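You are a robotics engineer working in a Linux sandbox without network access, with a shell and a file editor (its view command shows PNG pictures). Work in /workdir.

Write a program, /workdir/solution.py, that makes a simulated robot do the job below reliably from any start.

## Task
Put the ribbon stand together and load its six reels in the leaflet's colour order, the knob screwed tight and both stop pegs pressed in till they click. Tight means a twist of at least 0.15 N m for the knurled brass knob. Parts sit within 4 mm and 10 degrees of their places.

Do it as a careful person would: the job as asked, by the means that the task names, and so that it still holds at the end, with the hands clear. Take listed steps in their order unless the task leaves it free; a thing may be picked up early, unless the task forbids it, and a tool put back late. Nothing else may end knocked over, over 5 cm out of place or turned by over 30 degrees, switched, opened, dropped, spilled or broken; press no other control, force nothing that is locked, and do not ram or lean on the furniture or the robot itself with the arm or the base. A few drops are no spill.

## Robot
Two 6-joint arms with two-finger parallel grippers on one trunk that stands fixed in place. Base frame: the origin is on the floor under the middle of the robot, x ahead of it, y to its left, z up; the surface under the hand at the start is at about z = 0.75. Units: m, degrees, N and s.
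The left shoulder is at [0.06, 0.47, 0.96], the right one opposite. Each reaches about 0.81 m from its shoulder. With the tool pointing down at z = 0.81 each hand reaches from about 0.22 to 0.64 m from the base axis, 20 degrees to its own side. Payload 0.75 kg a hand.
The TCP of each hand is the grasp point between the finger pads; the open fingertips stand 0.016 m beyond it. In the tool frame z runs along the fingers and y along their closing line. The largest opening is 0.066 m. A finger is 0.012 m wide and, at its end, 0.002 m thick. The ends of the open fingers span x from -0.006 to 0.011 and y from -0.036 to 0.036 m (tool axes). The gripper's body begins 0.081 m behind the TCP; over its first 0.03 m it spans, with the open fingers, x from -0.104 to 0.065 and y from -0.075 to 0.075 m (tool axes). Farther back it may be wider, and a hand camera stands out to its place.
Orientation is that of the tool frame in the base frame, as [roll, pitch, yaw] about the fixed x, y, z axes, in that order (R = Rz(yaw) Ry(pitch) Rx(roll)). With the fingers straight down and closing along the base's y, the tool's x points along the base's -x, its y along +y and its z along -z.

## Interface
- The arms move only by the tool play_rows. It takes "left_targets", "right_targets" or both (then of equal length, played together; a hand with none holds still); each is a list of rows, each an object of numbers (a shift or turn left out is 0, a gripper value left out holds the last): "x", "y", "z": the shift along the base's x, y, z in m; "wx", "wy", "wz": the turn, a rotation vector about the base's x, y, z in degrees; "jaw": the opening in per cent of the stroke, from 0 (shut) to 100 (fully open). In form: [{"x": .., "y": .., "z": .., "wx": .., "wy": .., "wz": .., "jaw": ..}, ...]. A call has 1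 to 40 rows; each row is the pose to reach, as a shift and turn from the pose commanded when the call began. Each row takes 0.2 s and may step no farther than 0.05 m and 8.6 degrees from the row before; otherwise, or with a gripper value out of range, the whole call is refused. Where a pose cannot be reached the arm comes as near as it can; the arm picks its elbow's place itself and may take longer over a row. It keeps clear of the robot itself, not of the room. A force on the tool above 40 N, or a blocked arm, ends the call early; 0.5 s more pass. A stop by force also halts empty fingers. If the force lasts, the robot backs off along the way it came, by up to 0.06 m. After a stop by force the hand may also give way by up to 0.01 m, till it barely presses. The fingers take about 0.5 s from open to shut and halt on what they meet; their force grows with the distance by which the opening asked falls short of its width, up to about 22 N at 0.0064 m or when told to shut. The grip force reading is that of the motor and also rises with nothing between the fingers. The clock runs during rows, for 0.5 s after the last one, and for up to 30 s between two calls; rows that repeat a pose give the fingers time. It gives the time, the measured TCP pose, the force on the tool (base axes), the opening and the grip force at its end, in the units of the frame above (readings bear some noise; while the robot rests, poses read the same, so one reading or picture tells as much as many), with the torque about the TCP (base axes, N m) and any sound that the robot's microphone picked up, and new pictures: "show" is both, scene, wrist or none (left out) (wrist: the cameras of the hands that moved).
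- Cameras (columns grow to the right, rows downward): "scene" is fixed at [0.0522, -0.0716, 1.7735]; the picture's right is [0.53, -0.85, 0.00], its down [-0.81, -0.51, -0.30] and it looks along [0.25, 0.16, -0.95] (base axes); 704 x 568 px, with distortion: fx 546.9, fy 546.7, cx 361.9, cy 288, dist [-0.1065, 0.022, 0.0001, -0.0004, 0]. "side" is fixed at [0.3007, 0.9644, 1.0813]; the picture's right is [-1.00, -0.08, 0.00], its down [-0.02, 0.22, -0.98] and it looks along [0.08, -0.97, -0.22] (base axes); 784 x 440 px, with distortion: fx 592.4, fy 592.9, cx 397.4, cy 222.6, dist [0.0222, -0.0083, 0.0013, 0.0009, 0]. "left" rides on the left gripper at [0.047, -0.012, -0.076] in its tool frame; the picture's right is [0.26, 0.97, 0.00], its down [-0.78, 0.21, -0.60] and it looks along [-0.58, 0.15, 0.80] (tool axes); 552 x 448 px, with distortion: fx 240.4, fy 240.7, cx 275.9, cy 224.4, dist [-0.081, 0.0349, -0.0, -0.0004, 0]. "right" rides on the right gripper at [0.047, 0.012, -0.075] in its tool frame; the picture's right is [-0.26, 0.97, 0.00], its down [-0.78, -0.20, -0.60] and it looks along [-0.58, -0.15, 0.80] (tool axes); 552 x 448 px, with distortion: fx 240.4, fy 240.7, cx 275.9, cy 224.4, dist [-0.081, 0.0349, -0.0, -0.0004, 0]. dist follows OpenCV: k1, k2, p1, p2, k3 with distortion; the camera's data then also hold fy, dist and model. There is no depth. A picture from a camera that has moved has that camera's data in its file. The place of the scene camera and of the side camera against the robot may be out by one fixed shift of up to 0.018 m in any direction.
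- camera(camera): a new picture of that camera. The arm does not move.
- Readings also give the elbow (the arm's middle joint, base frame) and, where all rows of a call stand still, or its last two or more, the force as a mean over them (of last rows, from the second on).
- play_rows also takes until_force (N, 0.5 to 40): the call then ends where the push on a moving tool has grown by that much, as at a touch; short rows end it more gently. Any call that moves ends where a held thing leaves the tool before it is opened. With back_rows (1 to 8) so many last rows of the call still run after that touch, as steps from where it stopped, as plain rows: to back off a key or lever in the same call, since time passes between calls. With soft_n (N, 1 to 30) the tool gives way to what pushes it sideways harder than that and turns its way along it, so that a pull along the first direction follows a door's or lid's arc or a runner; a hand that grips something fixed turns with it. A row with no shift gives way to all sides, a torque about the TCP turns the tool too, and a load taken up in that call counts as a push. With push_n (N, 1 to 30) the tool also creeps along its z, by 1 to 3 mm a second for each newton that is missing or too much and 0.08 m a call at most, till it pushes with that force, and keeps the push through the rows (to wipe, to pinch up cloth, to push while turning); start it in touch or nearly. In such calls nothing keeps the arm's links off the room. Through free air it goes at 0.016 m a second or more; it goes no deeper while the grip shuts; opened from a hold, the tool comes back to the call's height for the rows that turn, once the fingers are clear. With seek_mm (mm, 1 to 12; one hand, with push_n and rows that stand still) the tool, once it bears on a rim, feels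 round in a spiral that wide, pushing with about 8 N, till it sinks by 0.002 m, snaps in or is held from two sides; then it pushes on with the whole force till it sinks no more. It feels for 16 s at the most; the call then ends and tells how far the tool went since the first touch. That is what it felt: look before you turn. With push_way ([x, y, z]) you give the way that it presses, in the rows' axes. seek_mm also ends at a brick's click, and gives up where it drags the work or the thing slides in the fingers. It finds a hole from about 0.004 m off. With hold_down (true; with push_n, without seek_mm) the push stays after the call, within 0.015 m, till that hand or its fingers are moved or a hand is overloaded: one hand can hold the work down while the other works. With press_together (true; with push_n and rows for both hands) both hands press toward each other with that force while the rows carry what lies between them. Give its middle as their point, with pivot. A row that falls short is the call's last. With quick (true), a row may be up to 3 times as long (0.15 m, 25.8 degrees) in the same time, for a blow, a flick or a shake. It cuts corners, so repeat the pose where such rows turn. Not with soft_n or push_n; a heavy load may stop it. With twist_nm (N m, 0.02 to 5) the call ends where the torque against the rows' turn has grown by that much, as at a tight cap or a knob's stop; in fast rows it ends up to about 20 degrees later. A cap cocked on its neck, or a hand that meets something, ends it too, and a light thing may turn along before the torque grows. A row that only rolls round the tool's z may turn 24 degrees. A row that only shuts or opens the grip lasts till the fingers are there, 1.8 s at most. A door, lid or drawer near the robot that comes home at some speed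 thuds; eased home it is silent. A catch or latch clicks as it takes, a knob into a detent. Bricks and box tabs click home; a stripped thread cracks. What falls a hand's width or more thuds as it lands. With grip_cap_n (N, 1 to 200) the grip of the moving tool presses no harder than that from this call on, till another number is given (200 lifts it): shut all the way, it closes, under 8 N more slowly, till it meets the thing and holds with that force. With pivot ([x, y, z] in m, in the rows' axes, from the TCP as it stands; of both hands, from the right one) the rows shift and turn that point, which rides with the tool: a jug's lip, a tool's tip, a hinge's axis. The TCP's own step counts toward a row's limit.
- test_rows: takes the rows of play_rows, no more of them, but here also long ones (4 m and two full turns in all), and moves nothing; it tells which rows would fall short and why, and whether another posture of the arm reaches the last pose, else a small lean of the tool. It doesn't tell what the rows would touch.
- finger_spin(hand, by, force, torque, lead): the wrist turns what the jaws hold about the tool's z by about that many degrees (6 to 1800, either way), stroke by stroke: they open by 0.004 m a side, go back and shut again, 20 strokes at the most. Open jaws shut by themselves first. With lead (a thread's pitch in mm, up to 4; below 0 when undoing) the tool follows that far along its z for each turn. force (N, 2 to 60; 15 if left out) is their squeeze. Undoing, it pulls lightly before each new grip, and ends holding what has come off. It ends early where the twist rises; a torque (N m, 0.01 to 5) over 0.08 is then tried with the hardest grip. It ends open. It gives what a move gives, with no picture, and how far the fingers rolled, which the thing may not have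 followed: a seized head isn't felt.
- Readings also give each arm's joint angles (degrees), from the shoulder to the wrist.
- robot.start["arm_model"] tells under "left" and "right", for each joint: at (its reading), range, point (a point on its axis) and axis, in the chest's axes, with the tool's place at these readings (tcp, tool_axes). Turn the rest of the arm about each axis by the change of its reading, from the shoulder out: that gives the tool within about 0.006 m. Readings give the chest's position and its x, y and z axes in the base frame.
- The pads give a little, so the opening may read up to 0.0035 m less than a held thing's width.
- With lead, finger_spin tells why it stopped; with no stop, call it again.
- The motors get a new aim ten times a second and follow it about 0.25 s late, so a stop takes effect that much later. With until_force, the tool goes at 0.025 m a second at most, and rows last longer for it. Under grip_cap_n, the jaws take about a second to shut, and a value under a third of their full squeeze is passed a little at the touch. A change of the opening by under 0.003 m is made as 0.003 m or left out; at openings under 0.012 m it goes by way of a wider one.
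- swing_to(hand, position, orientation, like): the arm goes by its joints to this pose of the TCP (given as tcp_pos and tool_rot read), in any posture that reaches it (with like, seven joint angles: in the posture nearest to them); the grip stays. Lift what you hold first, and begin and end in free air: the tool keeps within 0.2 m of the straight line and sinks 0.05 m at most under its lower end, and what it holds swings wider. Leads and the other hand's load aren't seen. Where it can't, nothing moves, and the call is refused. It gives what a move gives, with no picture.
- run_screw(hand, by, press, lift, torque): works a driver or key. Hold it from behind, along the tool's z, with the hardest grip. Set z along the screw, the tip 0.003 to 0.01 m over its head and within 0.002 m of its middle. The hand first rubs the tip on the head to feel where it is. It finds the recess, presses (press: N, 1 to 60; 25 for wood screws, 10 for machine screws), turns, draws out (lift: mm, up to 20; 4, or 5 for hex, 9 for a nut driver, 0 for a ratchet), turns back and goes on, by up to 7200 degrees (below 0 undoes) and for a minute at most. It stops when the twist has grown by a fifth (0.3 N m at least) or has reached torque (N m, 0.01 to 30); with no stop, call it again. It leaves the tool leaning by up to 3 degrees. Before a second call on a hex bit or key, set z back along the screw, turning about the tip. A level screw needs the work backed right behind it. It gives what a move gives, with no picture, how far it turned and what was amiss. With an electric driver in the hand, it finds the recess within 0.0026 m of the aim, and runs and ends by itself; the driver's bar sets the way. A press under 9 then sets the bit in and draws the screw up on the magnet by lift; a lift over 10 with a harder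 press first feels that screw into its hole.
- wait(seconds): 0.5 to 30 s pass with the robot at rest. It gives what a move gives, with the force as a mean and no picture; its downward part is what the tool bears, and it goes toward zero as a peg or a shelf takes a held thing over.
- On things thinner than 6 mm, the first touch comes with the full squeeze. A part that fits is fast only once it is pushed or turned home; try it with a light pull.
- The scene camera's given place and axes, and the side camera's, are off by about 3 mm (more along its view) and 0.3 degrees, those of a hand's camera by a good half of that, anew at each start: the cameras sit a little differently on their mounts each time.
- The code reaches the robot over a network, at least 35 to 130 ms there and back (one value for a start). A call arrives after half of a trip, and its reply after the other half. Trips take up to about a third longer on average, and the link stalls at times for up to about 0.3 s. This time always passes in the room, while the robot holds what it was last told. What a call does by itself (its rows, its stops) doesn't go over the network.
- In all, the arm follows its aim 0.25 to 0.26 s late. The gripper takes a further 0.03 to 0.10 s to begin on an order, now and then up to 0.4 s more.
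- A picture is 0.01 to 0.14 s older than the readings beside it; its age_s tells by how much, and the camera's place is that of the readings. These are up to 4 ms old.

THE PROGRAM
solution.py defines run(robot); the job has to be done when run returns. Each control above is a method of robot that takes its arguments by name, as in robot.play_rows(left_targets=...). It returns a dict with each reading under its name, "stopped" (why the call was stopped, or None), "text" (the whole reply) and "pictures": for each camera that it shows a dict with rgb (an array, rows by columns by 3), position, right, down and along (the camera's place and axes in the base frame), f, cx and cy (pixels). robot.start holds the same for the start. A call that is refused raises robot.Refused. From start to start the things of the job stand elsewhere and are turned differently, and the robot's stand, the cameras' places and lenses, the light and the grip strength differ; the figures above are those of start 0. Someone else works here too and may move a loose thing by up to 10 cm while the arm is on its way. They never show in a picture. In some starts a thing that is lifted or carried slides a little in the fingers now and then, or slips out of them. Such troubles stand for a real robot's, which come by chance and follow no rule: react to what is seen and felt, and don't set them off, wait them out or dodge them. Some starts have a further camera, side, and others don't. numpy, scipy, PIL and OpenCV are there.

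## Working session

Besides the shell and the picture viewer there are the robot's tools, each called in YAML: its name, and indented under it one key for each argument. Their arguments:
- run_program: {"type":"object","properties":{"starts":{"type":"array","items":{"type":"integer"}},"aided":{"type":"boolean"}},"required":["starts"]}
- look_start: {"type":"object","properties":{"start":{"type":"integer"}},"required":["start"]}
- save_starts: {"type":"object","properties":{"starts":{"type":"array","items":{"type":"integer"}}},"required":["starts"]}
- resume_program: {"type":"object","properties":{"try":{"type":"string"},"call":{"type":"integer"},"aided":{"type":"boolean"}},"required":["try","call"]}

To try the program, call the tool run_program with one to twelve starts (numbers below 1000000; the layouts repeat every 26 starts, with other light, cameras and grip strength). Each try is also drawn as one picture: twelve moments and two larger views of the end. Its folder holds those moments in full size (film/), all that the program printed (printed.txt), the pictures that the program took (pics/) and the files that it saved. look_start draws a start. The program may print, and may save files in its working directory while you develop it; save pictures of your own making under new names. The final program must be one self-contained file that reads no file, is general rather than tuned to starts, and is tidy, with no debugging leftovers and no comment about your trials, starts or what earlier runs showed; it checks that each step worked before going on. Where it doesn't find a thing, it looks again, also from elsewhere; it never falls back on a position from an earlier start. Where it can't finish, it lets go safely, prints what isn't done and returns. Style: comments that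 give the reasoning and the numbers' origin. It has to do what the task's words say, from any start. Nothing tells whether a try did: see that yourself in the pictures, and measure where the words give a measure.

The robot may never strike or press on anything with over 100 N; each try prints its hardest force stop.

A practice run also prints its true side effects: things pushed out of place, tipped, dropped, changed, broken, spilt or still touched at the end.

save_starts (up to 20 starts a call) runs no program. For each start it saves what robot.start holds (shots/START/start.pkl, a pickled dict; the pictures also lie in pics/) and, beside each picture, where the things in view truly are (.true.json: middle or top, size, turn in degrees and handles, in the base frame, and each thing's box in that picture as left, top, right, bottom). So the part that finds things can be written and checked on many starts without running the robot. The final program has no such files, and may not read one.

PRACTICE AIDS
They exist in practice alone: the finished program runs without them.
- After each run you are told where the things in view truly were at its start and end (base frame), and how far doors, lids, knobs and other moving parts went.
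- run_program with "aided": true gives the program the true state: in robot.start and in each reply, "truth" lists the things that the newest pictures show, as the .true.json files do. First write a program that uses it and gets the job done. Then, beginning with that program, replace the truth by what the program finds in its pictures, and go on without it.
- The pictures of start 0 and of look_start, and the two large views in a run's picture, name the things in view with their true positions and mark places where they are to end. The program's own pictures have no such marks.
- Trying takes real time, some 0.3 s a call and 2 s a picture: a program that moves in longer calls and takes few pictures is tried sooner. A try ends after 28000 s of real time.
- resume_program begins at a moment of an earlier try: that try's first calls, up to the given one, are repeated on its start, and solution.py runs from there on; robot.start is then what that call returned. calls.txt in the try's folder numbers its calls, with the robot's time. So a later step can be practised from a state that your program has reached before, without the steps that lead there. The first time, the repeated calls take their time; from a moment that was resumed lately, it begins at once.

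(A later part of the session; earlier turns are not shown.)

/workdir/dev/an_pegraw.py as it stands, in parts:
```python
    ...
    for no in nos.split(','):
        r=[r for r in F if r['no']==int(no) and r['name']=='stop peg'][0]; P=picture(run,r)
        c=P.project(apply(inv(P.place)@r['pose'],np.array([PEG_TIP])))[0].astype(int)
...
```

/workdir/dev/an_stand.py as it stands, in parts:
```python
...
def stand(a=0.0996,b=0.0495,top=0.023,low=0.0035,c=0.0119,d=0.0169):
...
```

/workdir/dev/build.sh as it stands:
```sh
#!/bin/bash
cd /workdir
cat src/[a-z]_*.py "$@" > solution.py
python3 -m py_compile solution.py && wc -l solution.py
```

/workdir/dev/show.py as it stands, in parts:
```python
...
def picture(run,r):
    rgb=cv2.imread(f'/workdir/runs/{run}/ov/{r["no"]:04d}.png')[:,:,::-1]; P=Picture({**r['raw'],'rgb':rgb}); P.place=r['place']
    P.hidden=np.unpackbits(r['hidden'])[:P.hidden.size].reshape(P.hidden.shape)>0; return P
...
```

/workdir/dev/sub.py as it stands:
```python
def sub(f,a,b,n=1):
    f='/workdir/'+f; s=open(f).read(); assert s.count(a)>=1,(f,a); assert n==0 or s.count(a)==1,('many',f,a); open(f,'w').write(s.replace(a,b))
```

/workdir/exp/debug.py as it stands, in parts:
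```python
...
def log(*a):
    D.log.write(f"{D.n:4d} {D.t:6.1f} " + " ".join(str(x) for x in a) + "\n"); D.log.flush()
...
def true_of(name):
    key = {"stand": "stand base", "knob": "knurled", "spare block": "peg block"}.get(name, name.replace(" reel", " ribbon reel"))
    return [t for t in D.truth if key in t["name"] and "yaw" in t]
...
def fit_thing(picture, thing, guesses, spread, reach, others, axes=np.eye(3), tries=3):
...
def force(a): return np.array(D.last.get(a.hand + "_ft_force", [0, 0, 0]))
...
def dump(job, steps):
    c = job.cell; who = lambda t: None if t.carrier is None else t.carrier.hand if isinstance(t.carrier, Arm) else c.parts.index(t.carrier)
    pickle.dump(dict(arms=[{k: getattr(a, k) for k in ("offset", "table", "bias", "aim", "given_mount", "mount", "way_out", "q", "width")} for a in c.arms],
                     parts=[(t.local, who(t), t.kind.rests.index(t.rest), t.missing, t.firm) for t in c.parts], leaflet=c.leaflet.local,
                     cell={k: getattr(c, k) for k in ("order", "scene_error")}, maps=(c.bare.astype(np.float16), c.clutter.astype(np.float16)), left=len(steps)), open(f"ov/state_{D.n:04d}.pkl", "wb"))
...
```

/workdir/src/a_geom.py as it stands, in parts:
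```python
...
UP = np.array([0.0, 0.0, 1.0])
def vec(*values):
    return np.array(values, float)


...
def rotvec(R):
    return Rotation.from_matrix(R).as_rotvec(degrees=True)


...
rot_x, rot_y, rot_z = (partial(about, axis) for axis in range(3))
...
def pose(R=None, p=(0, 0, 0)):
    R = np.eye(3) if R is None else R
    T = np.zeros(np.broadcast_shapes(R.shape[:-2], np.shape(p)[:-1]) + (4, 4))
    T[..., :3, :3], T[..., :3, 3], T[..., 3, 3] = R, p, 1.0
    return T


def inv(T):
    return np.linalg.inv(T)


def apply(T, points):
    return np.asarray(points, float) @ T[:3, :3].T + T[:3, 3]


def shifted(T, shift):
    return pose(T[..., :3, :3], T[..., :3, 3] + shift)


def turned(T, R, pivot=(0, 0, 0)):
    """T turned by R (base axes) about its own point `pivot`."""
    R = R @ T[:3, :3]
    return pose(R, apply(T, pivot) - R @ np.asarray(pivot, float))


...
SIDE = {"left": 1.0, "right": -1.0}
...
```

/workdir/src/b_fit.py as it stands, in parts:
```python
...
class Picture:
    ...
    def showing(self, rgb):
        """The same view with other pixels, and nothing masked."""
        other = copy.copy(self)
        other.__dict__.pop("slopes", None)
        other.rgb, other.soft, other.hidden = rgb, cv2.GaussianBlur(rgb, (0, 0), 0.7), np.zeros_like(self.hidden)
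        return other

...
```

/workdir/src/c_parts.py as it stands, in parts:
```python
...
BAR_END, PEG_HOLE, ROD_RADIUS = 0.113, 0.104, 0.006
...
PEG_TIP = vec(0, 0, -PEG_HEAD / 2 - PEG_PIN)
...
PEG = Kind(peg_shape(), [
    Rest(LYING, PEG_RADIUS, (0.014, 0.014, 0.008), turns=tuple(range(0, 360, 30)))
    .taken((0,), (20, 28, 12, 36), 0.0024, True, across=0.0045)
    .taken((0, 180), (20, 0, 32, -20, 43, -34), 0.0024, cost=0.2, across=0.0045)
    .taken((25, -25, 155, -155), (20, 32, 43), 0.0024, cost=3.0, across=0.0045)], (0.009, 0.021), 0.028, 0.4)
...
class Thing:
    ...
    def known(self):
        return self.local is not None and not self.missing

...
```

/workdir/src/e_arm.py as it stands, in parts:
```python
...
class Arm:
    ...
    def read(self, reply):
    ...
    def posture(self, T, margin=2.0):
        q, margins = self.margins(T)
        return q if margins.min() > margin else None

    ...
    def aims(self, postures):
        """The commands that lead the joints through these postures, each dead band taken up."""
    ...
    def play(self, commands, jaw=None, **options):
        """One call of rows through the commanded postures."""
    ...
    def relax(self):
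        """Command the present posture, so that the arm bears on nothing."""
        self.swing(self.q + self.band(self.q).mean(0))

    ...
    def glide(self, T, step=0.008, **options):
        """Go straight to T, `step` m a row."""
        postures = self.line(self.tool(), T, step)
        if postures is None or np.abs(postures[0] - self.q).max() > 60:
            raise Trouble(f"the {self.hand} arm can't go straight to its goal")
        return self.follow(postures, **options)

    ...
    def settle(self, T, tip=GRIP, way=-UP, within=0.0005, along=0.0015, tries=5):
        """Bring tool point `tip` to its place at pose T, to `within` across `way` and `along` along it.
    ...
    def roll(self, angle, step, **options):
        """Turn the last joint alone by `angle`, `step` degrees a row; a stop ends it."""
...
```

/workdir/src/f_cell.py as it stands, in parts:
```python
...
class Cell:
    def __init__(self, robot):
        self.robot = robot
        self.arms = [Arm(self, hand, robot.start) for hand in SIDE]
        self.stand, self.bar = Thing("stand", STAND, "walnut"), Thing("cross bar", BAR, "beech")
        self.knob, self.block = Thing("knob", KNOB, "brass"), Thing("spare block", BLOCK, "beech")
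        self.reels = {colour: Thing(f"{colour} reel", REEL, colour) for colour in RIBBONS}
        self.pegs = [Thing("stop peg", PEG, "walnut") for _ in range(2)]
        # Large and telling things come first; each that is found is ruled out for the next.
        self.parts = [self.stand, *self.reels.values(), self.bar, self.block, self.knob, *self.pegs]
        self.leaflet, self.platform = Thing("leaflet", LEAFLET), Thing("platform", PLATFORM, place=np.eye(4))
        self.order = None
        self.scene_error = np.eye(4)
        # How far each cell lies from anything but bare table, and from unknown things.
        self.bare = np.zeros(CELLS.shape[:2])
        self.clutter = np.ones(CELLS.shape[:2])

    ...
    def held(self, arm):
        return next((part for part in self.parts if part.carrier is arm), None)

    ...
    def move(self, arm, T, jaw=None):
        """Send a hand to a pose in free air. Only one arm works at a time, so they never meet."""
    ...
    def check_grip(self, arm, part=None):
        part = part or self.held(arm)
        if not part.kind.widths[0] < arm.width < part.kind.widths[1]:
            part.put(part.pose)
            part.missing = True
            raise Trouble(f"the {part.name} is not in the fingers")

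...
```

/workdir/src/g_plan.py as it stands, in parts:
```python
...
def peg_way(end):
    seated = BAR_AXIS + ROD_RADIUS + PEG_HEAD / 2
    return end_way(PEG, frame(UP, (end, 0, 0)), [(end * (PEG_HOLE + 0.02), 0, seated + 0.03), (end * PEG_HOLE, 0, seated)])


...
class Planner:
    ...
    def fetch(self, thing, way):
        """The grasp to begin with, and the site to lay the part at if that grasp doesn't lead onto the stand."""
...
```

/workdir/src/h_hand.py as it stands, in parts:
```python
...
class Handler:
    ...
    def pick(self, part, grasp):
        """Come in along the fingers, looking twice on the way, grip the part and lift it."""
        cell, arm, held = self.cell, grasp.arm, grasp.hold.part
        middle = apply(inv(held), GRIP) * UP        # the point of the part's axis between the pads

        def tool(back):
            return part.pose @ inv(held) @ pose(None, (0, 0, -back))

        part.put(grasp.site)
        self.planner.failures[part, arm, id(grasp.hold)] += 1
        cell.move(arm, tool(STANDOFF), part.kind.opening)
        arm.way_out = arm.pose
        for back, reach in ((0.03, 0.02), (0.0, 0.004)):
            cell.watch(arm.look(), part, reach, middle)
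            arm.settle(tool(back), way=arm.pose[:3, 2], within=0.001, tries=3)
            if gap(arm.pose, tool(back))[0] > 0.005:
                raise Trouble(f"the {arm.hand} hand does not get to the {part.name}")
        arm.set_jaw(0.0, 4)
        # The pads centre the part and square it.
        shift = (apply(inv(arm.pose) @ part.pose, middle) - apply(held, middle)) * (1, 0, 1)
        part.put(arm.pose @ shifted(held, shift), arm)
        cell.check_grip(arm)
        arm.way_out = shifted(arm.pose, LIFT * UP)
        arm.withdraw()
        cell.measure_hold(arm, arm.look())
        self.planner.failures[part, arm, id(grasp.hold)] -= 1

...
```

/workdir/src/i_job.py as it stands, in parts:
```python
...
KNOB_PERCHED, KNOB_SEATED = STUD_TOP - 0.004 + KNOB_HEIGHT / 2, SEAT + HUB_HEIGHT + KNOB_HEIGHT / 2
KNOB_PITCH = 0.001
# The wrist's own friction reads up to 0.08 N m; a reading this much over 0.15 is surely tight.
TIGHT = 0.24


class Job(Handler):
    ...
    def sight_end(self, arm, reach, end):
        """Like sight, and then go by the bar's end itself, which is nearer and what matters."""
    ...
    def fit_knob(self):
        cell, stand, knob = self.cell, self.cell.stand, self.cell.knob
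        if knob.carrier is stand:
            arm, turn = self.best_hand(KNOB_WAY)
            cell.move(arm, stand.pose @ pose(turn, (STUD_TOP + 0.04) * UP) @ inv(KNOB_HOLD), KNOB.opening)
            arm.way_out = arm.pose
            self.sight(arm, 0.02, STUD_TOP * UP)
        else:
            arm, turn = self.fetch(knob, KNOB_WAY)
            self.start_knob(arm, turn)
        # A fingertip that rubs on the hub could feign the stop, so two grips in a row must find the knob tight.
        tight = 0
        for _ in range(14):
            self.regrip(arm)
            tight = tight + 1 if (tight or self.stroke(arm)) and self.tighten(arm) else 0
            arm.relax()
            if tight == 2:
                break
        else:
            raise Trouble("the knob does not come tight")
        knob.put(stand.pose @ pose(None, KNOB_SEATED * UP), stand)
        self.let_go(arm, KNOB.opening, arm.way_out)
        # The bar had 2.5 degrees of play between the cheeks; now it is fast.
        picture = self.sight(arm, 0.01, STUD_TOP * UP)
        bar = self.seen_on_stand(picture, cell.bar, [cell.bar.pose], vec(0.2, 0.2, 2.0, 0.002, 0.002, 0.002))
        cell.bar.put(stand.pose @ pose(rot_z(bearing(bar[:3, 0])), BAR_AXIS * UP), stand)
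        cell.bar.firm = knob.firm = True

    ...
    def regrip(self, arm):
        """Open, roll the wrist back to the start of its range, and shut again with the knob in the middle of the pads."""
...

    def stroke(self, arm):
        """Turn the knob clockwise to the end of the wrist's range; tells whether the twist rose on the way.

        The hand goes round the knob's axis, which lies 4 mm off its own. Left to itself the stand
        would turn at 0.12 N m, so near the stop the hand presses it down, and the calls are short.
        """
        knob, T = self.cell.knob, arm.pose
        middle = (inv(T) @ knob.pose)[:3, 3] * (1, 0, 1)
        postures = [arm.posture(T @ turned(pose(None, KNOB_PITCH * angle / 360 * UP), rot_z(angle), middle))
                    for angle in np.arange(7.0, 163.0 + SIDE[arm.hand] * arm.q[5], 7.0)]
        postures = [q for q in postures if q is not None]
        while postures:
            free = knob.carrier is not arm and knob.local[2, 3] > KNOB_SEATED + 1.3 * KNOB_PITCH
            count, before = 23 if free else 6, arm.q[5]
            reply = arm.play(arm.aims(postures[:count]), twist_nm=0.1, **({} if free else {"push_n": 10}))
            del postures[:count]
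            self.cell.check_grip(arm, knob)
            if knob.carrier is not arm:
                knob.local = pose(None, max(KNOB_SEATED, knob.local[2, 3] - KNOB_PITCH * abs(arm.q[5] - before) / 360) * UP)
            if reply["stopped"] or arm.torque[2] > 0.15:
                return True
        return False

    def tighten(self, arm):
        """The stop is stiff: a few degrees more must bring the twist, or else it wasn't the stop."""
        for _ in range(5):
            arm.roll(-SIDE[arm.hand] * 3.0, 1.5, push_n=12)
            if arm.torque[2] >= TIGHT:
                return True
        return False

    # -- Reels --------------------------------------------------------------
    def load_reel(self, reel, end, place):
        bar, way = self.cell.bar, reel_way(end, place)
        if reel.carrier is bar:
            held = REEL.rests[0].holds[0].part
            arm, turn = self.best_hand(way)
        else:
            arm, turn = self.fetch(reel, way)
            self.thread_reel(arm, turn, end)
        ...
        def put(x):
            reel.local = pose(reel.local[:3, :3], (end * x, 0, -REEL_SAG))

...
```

```bash
cd /workdir; cat dev/sub.py; python3 - <<'E'
import sys; sys.path.insert(0,'dev')
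from sub import sub
f='src/i_job.py'
sub(f,'''# The wrist's own friction reads up to 0.08 N m; a reading this much over 0.15 is surely tight.
TIGHT = 0.24
''','''TIGHT = 0.16        # N m, just over what the task asks
''')
sub(f,'''        # A fingertip that rubs on the hub could feign the stop, so two grips in a row must find the knob tight.
        tight = 0
        for _ in range(14):
            self.regrip(arm)
            tight = tight + 1 if (tight or self.stroke(arm)) and self.tighten(arm) else 0
            arm.relax()
            if tight == 2:
                break
''','''        # A fingertip that rubs on the hub could feign the stop, so two more grips must find the knob tight.
        stops = 0
        for _ in range(16):
            self.regrip(arm)
            stops = stops + 1 if (self.tighten if stops else self.wind)(arm) else 0
            arm.relax()
            if stops == 3:
                break
''')
sub(f,"            self.stroke(arm)\n            arm.relax()","            self.wind(arm)\n            arm.relax()")
s=open(f).read()
a=s.index("    def stroke(self, arm):"); b=s.index("    # -- Reels")
s=s[:a]+'''    def turn_knob(self, arm, angle, step, twist):
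        """Turn the knob clockwise; tells whether the twist rose by `twist` on the way.

        The hand goes round the knob's axis, which lies 4 mm off its own, and bears down a little, or the stand would walk.
        """
        knob, T = self.cell.knob, arm.pose
        middle = (inv(T) @ knob.pose)[:3, 3] * (1, 0, 1)
        postures = [arm.posture(T @ turned(pose(None, KNOB_PITCH * turn / 360 * UP), rot_z(turn), middle))
                    for turn in np.arange(step, angle, step)]
        postures = [q for q in postures if q is not None]
        for first in range(0, len(postures), 23):
            reply = arm.play(arm.aims(postures[first:first + 23]), twist_nm=twist, push_n=5)
            self.cell.check_grip(arm, knob)
            if reply["stopped"]:
                return True
        return False

    def wind(self, arm):
        """Use the wrist's whole range; tells whether the knob has met the hub."""
        knob, before = self.cell.knob, arm.q[5]
        stopped = self.turn_knob(arm, 163.0 + SIDE[arm.hand] * before, 7.0, 0.1)
        if knob.carrier is not arm:
            knob.local = pose(None, max(KNOB_SEATED, knob.local[2, 3] - KNOB_PITCH * abs(arm.q[5] - before) / 360) * UP)
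        return stopped

    def tighten(self, arm):
        """Tells whether the knob stands the twist that is asked.

        A stop on twist turns the wrist back a little, and the knob with it. So a plain turn follows:
        the twist grows by 0.014 N m a degree till the pads slip, at about 0.28 N m.
        """
        tight = self.turn_knob(arm, 30.0, 4.0, TIGHT)
        if tight:
            arm.roll(-SIDE[arm.hand] * 20.0, 4.0, push_n=4)
        return tight

'''+s[b:]
open(f,'w').write(s)
f='src/h_hand.py'
sub(f,'''        # The pads centre the part and square it.
        shift = (apply(inv(arm.pose) @ part.pose, middle) - apply(held, middle)) * (1, 0, 1)
        part.put(arm.pose @ shifted(held, shift), arm)
''','''        # The pads centre the part and square it; about their closing line it stays as it lay.
        lay = inv(arm.pose) @ part.pose
        shift = (apply(lay, middle) - apply(held, middle)) * (1, 0, 1)
        turn = rot_y(rotvec(lay[:3, :3] @ held[:3, :3].T)[1])
        part.put(arm.pose @ turned(shifted(held, shift), turn, middle), arm)
''')
E
grep -n "^def " src/a_geom.py; sed -n '/^def turned/,/^$/p' src/a_geom.py; sed -n 1,75p src/d_find.py
```

```text
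def sub(f,a,b,n=1):
    f='/workdir/'+f; s=open(f).read(); assert s.count(a)>=1,(f,a); assert n==0 or s.count(a)==1,('many',f,a); open(f,'w').write(s.replace(a,b))
20:def vec(*values):
24:def norm(v):
28:def unit(v):
32:def wrap(angle):
36:def heading(angle):
40:def bearing(v):
44:def angle_between(a, b):
48:def rot(rotvec):
52:def rotvec(R):
56:def about(axis, angle):
68:def turn_onto(a, b):
73:def pose(R=None, p=(0, 0, 0)):
80:def inv(T):
84:def apply(T, points):
88:def shifted(T, shift):
92:def turned(T, R, pivot=(0, 0, 0)):
98:def between(A, B, share):
103:def gap(A, B):
108:def frame(z, x):
127:def shoulder(hand):
131:def forward(hand, q):
142:def inverse(hand, T):
def turned(T, R, pivot=(0, 0, 0)):
    """T turned by R (base axes) about its own point `pivot`."""
    R = R @ T[:3, :3]
    return pose(R, apply(T, pivot) - R @ np.asarray(pivot, float))

# ---------------------------------------------------------------------------
# Finding parts: a blob of the right colour and size seen from above, then a fit of its edges.
# ---------------------------------------------------------------------------
GRID = 0.002
CELLS = np.stack(np.meshgrid(np.arange(0.16, 0.80, GRID), np.arange(-0.50, 0.70, GRID), [TABLE], indexing="ij"),
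                 -1)[:, :, 0]      # all of the table that a hand can reach

# How far a fit may stray from its guess: turns (degrees) about x, y, z and shifts (m) along them.
ON_TABLE = vec(1, 1, 10, 0.01, 0.01, 0.002)     # base axes; the arm's own error is the only tilt
ROUGH = vec(6, 6, 10, 0.03, 0.03, 0.03)         # base axes, before the arm's offsets are known
IN_HAND = vec(2, 6, 2, 0.003, 0.001, 0.003)     # tool axes; the pads set all but the turn about y


def cell_of(points):
    index = np.rint((points[..., :2] - CELLS[0, 0, :2]) / GRID).astype(int)
    return tuple(np.moveaxis(np.clip(index, 0, np.array(CELLS.shape[:2]) - 1), -1, 0))


def top_view(picture, height):
    """The picture's colours on the level plane `height` above the table, and where it shows that plane."""
    seen = apply(inv(picture.place), CELLS + height * UP)
    pixels = picture.project(seen)
    # Past 58 degrees off its axis the lens model folds back into the picture.
    shown = picture.shows(pixels) & (np.hypot(seen[..., 0], seen[..., 1]) < 1.6 * seen[..., 2])
    return picture.sample(picture.soft, pixels), shown


def table_colour(pictures):
    """The commonest colour between the two arms."""
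    middle = (np.abs(CELLS[..., 0] - 0.45) < 0.15) & (np.abs(CELLS[..., 1]) < 0.3)
    views = [top_view(picture, 0.0) for picture in pictures]
    return np.median(np.vstack([colours[shown & middle] for colours, shown in views]), axis=0)


def tones(colours, table):
    r, g, b = np.moveaxis(np.log(colours / table + 0.02), -1, 0)
    return np.stack([r - g, b - g, (r + g + b) / 3], -1).astype(np.float32)


def likeness(tone, colour):
    """From 0 to 1. Cameras differ in saturation, so strong colours get more leeway; shadows halve the light."""
    best = 0.0
    for a, b, v in TONES[colour]:
        hue = ((tone[..., 0] - a) ** 2 + (tone[..., 1] - b) ** 2) / (0.07 + 0.27 * math.hypot(a, b)) ** 2
        best = np.maximum(best, np.exp(-0.5 * (hue + (tone[..., 2] - v) ** 2 / 0.45 ** 2)))
    return best.astype(np.float32)


def greyness(tone):
    """From 0 to 1: how like the table the hue is, in light or shadow."""
    return np.exp(-0.5 * (tone[..., 0] ** 2 + tone[..., 1] ** 2) / 0.11 ** 2)


def rectangle(length, width, yaw, size):
    offsets = np.arange(-size, size + 1) * GRID
    u, v = np.moveaxis(np.stack(np.meshgrid(offsets, offsets, indexing="ij"), -1) @ rot_z(yaw)[:2, :2], -1, 0)
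    return (np.clip((length / 2 - np.abs(u)) / GRID + 0.5, 0, 1) * np.clip((width / 2 - np.abs(v)) / GRID + 0.5, 0, 1))


def blobs(like, ground, length, width, allowed, count):
    """The best places (x, y, yaw, score) for a rectangle that is `like` inside and has `ground` around it."""
    size = int((math.hypot(length, width) / 2 + 0.012) / GRID)
    yaws = np.arange(0, 180, min(30.0, math.degrees(0.016 / length))) if length > 1.2 * width else [0.0]
    score, best_yaw = np.zeros_like(like), np.zeros_like(like)
    for yaw in yaws:
        inside = rectangle(length, width, yaw, size)
        around = rectangle(length + 0.02, width + 0.02, yaw, size) - rectangle(length + 0.008, width + 0.008, yaw, size)
        response = cv2.filter2D(like, -1, inside / inside.sum() - around / around.sum())
        response *= 0.3 + 0.7 * cv2.filter2D(ground, -1, around / around.sum())
        best_yaw[response > score] = yaw
        score = np.maximum(score, response)
    tops = (score == ndimage.maximum_filter(score, 15)) & allowed & (score > max(0.1, 0.4 * score[allowed].max(initial=0)))
    order = np.argsort(-score[tops])[:count]
    return np.column_stack([CELLS[tops][:, :2], best_yaw[tops], score[tops]])[order]
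```

```bash
cd /workdir; cat > exp/p1.py <<'E'


_measure_hold = Cell.measure_hold
def measure_hold(self, arm, picture):
    part = self.held(arm)
    if part.kind is not PEG: return _measure_hold(self, arm, picture)
    self.check_grip(arm)
    fit = fit_thing(picture.showing(picture.rgb), part, [part.pose], vec(.1, .1, .1, .003, .0005, .003), 0.0, self.known(part), arm.pose[:3, :3])
    part.put(pose(part.pose[:3, :3], fit.pose[:3, 3]), arm)
    return True
Cell.measure_hold = measure_hold
REC = []
_swing = Arm.swing
def swing(self, command):
    r = _swing(self, command); REC.append((self.hand, self.aim.copy(), self.q.copy(), self.offset, force(self), self.torque.copy())); return r
Arm.swing = swing
def tr():
    b = true_of("cross bar")[0]; B = pose(rot_z(b["yaw"]), b["centre"])
    p = min(true_of("stop peg"), key=lambda t: -t["centre"][2]); return f"{apply(inv(B), p['centre'])*1000} t{p['tilt']}"
def press_peg(self, end):
    cell, bar, way = self.cell, self.cell.bar, peg_way(end)
    pegs = [peg for peg in cell.pegs if peg.carrier is not bar]
    peg = min(pegs, key=lambda peg: -np.inf if peg.carrier else self.planner.fetch(peg, way)[0] if peg.known else np.inf)
    arm, turn = self.fetch(peg, way)
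    hole = vec(end * PEG_HOLE, 0, ROD_RADIUS)
    def tool(up, out=0.0, side=0.0): return bar.pose @ pose(turn, hole + (end * out, side, up) - PEG_TIP) @ inv(peg.local)
    def tip_miss(): return (apply(inv(bar.pose) @ peg.pose, PEG_TIP) - hole) * (end, 1, 1)
    cell.move(arm, tool(0.015, 0.02)); arm.way_out = arm.pose
    self.sight_end(arm, 0.02, end)
    arm.settle(tool(0.006), apply(peg.local, PEG_TIP), tries=2); arm.way_out = tool(0.015)
    for out, side in ((0.004, 0), (0, 0), (-0.002, 0), (0.002, 0), (0, 0.0015), (-0.001, -0.001)):
        self.sight_end(arm, 0.004, end); tip = apply(peg.local, PEG_TIP)
        arm.settle(tool(0.003, out, side), tip, within=0.0003)
        arm.swing(arm.aim + arm.stroke(tool(0.002), tip, -UP, 0.007))
        k = tip_miss() * 1000
        self.sight_end(arm, 0.004, end)
        log("LAND", out, side, "kin", k, "pic", tip_miss() * 1000, "TRUE", tr(), "F", force(arm))
        if out < 0.003:
            r = arm.play([arm.aim] * 3, push_n=8, push_way=[0, 0, -1], seek_mm=3)
            k = tip_miss() * 1000
            self.sight_end(arm, 0.004, end)
            log("SEEK", "kin", k, "pic", tip_miss() * 1000, "TRUE", tr(), "F", force(arm))
            arm.relax()
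            if "snap" in r["text"]: break
        arm.glide(shifted(arm.pose, 0.009 * UP), 0.003)
    pickle.dump(REC, open("rec.pkl", "wb"))
    raise SystemExit
Job.press_peg = press_peg
_steps = Job.steps
Job.steps = lambda self: _steps(self)[:2] + _steps(self)[-2:][::int(np.sign(self.cell.stand.pose[1, 3] + 1e-9))]
_run2 = run
def run(robot):
    try: _run2(robot)
    except SystemExit: pass
E
dev/build.sh exp/debug.py exp/p1.py
```

```text
2501 solution.py
```

run_program:
  starts: [0,10,13,24]
  aided: true

```text
start 0: the program ran to its end; ended at 531 s after 324 calls; force stops 0; side effects: reel bar is still touched; reel peg1 is still touched; picture: runs/034_start0/film.png
truly, at the start (base frame, m): ribbon stand base middle [0.495, 0.116, 0.82], turned 77.0 degrees; cross bar middle [0.269, 0.06, 0.758], turned -83.0 degrees; purple ribbon reel middle [0.266, 0.238, 0.762], turned 24.0 degrees; blue ribbon reel middle [0.328, 0.352, 0.762], turned -144.0 degrees; green ribbon reel middle [0.439, -0.048, 0.762], turned 98.0 degrees; yellow ribbon reel middle [0.426, 0.286, 0.762], turned 48.0 degrees; pink ribbon reel middle [0.285, -0.155, 0.762], turned -135.0 degrees; red ribbon reel middle [0.614, -0.18, 0.762], turned -173.0 degrees; knurled brass knob middle [0.338, -0.075, 0.758], turned 79.0 degrees; stop peg middle [0.378, 0.145, 0.756], turned -35.0 degrees; stop peg middle [0.427, -0.214, 0.756], turned 11.0 degrees; peg block middle [0.35, 0.025, 0.758], turned -90.0 degrees; spacer strip middle [0.37, -0.35, 0.754], turned -88.0 degrees; spacer strip middle [0.37, -0.403, 0.754], turned -91.0 degrees; ribbon stand leaflet middle [0.707, 0.097, 0.883], turned -91.0 degrees; purple album page middle [0.545, -0.34, 0.77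], turned -89.0 degrees
truly, at the end (base frame, m): ribbon stand base middle [0.475, 0.133, 0.82], turned 82.0 degrees; cross bar middle [0.475, 0.133, 0.873], turned -98.0 degrees; purple ribbon reel middle [0.266, 0.238, 0.762], turned 24.0 degrees; blue ribbon reel middle [0.328, 0.352, 0.762], turned -144.0 degrees; green ribbon reel middle [0.439, -0.048, 0.762], turned 98.0 degrees; yellow ribbon reel middle [0.426, 0.286, 0.762], turned 48.0 degrees; pink ribbon reel middle [0.285, -0.155, 0.762], turned -135.0 degrees; red ribbon reel middle [0.614, -0.18, 0.762], turned -173.0 degrees; knurled brass knob middle [0.475, 0.133, 0.889], turned -20.0 degrees; stop peg middle [0.378, 0.145, 0.756], turned -35.0 degrees; stop peg middle [0.461, 0.029, 0.882], turned -106.0 degrees; peg block middle [0.35, 0.025, 0.758], turned -90.0 degrees; ribbon stand leaflet middle [0.707, 0.097, 0.883], turned -91.0 degrees; teal t-shirt middle [0.413, 0.552, 0.772], its own corners (two of the hem, then the upper outer ends) [[0.361, 0.545, 0.755], [0.38, 0.553, 0.752], [0.45, 0.495, 0.751], [0.328, 0.63, 0.751]], the middle of its top edge [0.46, 0.596, 0.752], 23% lying open; purple album page middle [0.545, -0.34, 0.77], turned -89.0 degrees; spacer strip middle [0.37, -0.35, 0.754], turned -88.0 degrees
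calls 324 t 531 cpu 71

start 10: the program ran to its end; ended at 923 s after 513 calls; force stops 0; side effects: reel peg0 is still touched; picture: runs/034_start10/film.png
truly, at the start (base frame, m): ribbon stand base middle [0.528, 0.184, 0.82], turned 87.0 degrees; cross bar middle [0.337, 0.23, 0.758], turned 101.0 degrees; purple ribbon reel middle [0.322, -0.028, 0.762], turned 37.0 degrees; blue ribbon reel middle [0.38, 0.398, 0.762], turned 94.0 degrees; green ribbon reel middle [0.425, -0.126, 0.762], turned 7.0 degrees; yellow ribbon reel middle [0.571, 0.37, 0.762], turned 21.0 degrees; pink ribbon reel middle [0.451, -0.027, 0.762], turned -98.0 degrees; red ribbon reel middle [0.581, -0.087, 0.762], turned -28.0 degrees; knurled brass knob middle [0.53, 0.036, 0.758], turned 27.0 degrees; stop peg middle [0.34, -0.109, 0.756], turned 165.0 degrees; stop peg middle [0.609, -0.181, 0.756], turned 7.0 degrees; peg block middle [0.4, 0.075, 0.758], turned -90.0 degrees; spacer strip middle [0.42, -0.3, 0.754], turned -88.0 degrees; spacer strip middle [0.42, -0.353, 0.754], turned -91.0 degrees; spacer strip middle [0.42, -0.406, 0.754], turned -89.0 degrees; purple album page middle [0.595, -0.29, 0.77], turned -89.0 degrees
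truly, at the end (base frame, m): ribbon stand base middle [0.54, 0.136, 0.82], turned 60.0 degrees; cross bar middle [0.539, 0.136, 0.873], turned -120.0 degrees; purple ribbon reel middle [0.322, -0.028, 0.762], turned 37.0 degrees; blue ribbon reel middle [0.38, 0.398, 0.762], turned 94.0 degrees; green ribbon reel middle [0.425, -0.126, 0.762], turned 7.0 degrees; yellow ribbon reel middle [0.571, 0.37, 0.762], turned 21.0 degrees; pink ribbon reel middle [0.451, -0.027, 0.762], turned -98.0 degrees; red ribbon reel middle [0.581, -0.087, 0.762], turned -28.0 degrees; knurled brass knob middle [0.54, 0.136, 0.889], turned 45.0 degrees; stop peg middle [0.482, 0.029, 0.892], turned 167.0 degrees; stop peg middle [0.609, -0.181, 0.756], turned 7.0 degrees; peg block middle [0.4, 0.075, 0.758], turned -90.0 degrees; ribbon stand leaflet middle [0.744, 0.109, 0.883], turned -92.0 degrees; teal t-shirt middle [0.462, 0.602, 0.772], its own corners (two of the hem, then the upper outer ends) [[0.411, 0.595, 0.755], [0.43, 0.604, 0.752], [0.5, 0.545, 0.751], [0.378, 0.68, 0.751]], the middle of its top edge [0.51, 0.647, 0.752], 23% lying open; spacer strip middle [0.42, -0.3, 0.754], turned -88.0 degrees; purple album page middle [0.595, -0.29, 0.77], turned -89.0 degrees
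[292] first stop peg: the stand is not where it was
[361] first stop peg: the stand is not where it was
[429] first stop peg: the stand is not where it was
calls 513 t 923 cpu 85

start 13: the program ran to its end; ended at 518 s after 291 calls; force stops 0; side effects: reel peg0 is still touched; picture: runs/034_start13/film.png
truly, at the start (base frame, m): ribbon stand base middle [0.449, 0.119, 0.82], turned -98.0 degrees; cross bar middle [0.271, 0.085, 0.758], turned 108.0 degrees; purple ribbon reel middle [0.303, 0.29, 0.762], turned 132.0 degrees; blue ribbon reel middle [0.521, 0.436, 0.762], turned -2.0 degrees; green ribbon reel middle [0.476, -0.083, 0.762], turned 178.0 degrees; yellow ribbon reel middle [0.528, 0.304, 0.762], turned -8.0 degrees; pink ribbon reel middle [0.287, -0.154, 0.762], turned 77.0 degrees; red ribbon reel middle [0.388, -0.176, 0.762], turned -8.0 degrees; knurled brass knob middle [0.417, -0.076, 0.758], turned 102.0 degrees; stop peg middle [0.277, 0.36, 0.756], turned -144.0 degrees; stop peg middle [0.555, 0.066, 0.756], turned -70.0 degrees; peg block middle [0.35, 0.025, 0.758], turned -90.0 degrees; spacer strip middle [0.37, -0.35, 0.754], turned -88.0 degrees; purple album page middle [0.545, -0.34, 0.77], turned -89.0 degrees; spacer strip middle [0.37, -0.403, 0.754], turned -91.0 degrees; spacer strip middle [0.37, -0.456, 0.754], turned -89.0 degrees
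truly, at the end (base frame, m): ribbon stand base middle [0.45, 0.114, 0.82], turned -113.0 degrees; cross bar middle [0.449, 0.114, 0.873], turned 67.0 degrees; purple ribbon reel middle [0.303, 0.29, 0.762], turned 132.0 degrees; blue ribbon reel middle [0.521, 0.436, 0.762], turned -2.0 degrees; green ribbon reel middle [0.476, -0.083, 0.762], turned 178.0 degrees; yellow ribbon reel middle [0.528, 0.304, 0.762], turned -8.0 degrees; pink ribbon reel middle [0.287, -0.154, 0.762], turned 77.0 degrees; red ribbon reel middle [0.388, -0.176, 0.762], turned -8.0 degrees; knurled brass knob middle [0.45, 0.114, 0.889], turned 156.0 degrees; stop peg middle [0.49, 0.21, 0.881], turned 64.0 degrees; stop peg middle [0.555, 0.066, 0.756], turned -70.0 degrees; ribbon stand leaflet middle [0.692, 0.093, 0.883], turned -90.0 degrees; peg block middle [0.35, 0.025, 0.758], turned -90.0 degrees; album back board middle [0.37, -0.65, 0.788], turned -90.0 degrees; spacer strip middle [0.37, -0.509, 0.754], turned -92.0 degrees; teal t-shirt middle [0.413, 0.552, 0.772], its own corners (two of the hem, then the upper outer ends) [[0.361, 0.545, 0.755], [0.38, 0.553, 0.752], [0.45, 0.495, 0.751], [0.328, 0.63, 0.751]], the middle of its top edge [0.46, 0.596, 0.752], 23% lying open
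[70] knob: the knob is not where it was
[83] knob: the knob is not where it was
calls 291 t 518 cpu 72

start 24: the program ran to its end; ended at 419 s after 245 calls; force stops 0; side effects: reel peg1 is still touched; picture: runs/034_start24/film.png
truly, at the start (base frame, m): ribbon stand base middle [0.498, 0.205, 0.82], turned 81.0 degrees; cross bar middle [0.264, 0.002, 0.758], turned -93.0 degrees; purple ribbon reel middle [0.366, 0.127, 0.762], turned -115.0 degrees; blue ribbon reel middle [0.56, 0.431, 0.762], turned -168.0 degrees; green ribbon reel middle [0.366, -0.107, 0.762], turned 96.0 degrees; yellow ribbon reel middle [0.328, 0.359, 0.762], turned 79.0 degrees; pink ribbon reel middle [0.545, -0.023, 0.762], turned -25.0 degrees; red ribbon reel middle [0.528, -0.123, 0.762], turned 174.0 degrees; knurled brass knob middle [0.413, 0.062, 0.758], turned -6.0 degrees; stop peg middle [0.47, 0.021, 0.756], turned 102.0 degrees; stop peg middle [0.438, -0.095, 0.756], turned 15.0 degrees; peg block middle [0.35, 0.025, 0.758], turned -90.0 degrees; spacer strip middle [0.37, -0.35, 0.754], turned -88.0 degrees; purple album page middle [0.545, -0.34, 0.77], turned -89.0 degrees; spacer strip middle [0.37, -0.403, 0.754], turned -91.0 degrees; spacer strip middle [0.37, -0.456, 0.754], turned -89.0 degrees
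truly, at the end (base frame, m): ribbon stand base middle [0.498, 0.205, 0.82], turned 81.0 degrees; cross bar middle [0.498, 0.205, 0.873], turned -99.0 degrees; purple ribbon reel middle [0.366, 0.127, 0.762], turned -115.0 degrees; blue ribbon reel middle [0.56, 0.431, 0.762], turned -168.0 degrees; green ribbon reel middle [0.366, -0.107, 0.762], turned 96.0 degrees; yellow ribbon reel middle [0.328, 0.359, 0.762], turned 79.0 degrees; pink ribbon reel middle [0.545, -0.023, 0.762], turned -25.0 degrees; red ribbon reel middle [0.528, -0.123, 0.762], turned 174.0 degrees; knurled brass knob middle [0.498, 0.205, 0.889], turned 14.0 degrees; stop peg middle [0.47, 0.021, 0.756], turned 102.0 degrees; stop peg middle [0.482, 0.102, 0.881], turned -73.0 degrees; peg block middle [0.35, 0.025, 0.758], turned -90.0 degrees; ribbon stand leaflet middle [0.705, 0.155, 0.883], turned -89.0 degrees; teal t-shirt middle [0.412, 0.552, 0.772], its own corners (two of the hem, then the upper outer ends) [[0.361, 0.545, 0.755], [0.38, 0.554, 0.752], [0.45, 0.495, 0.751], [0.328, 0.63, 0.751]], the middle of its top edge [0.46, 0.597, 0.752], 23% lying open
calls 245 t 419 cpu 62
```

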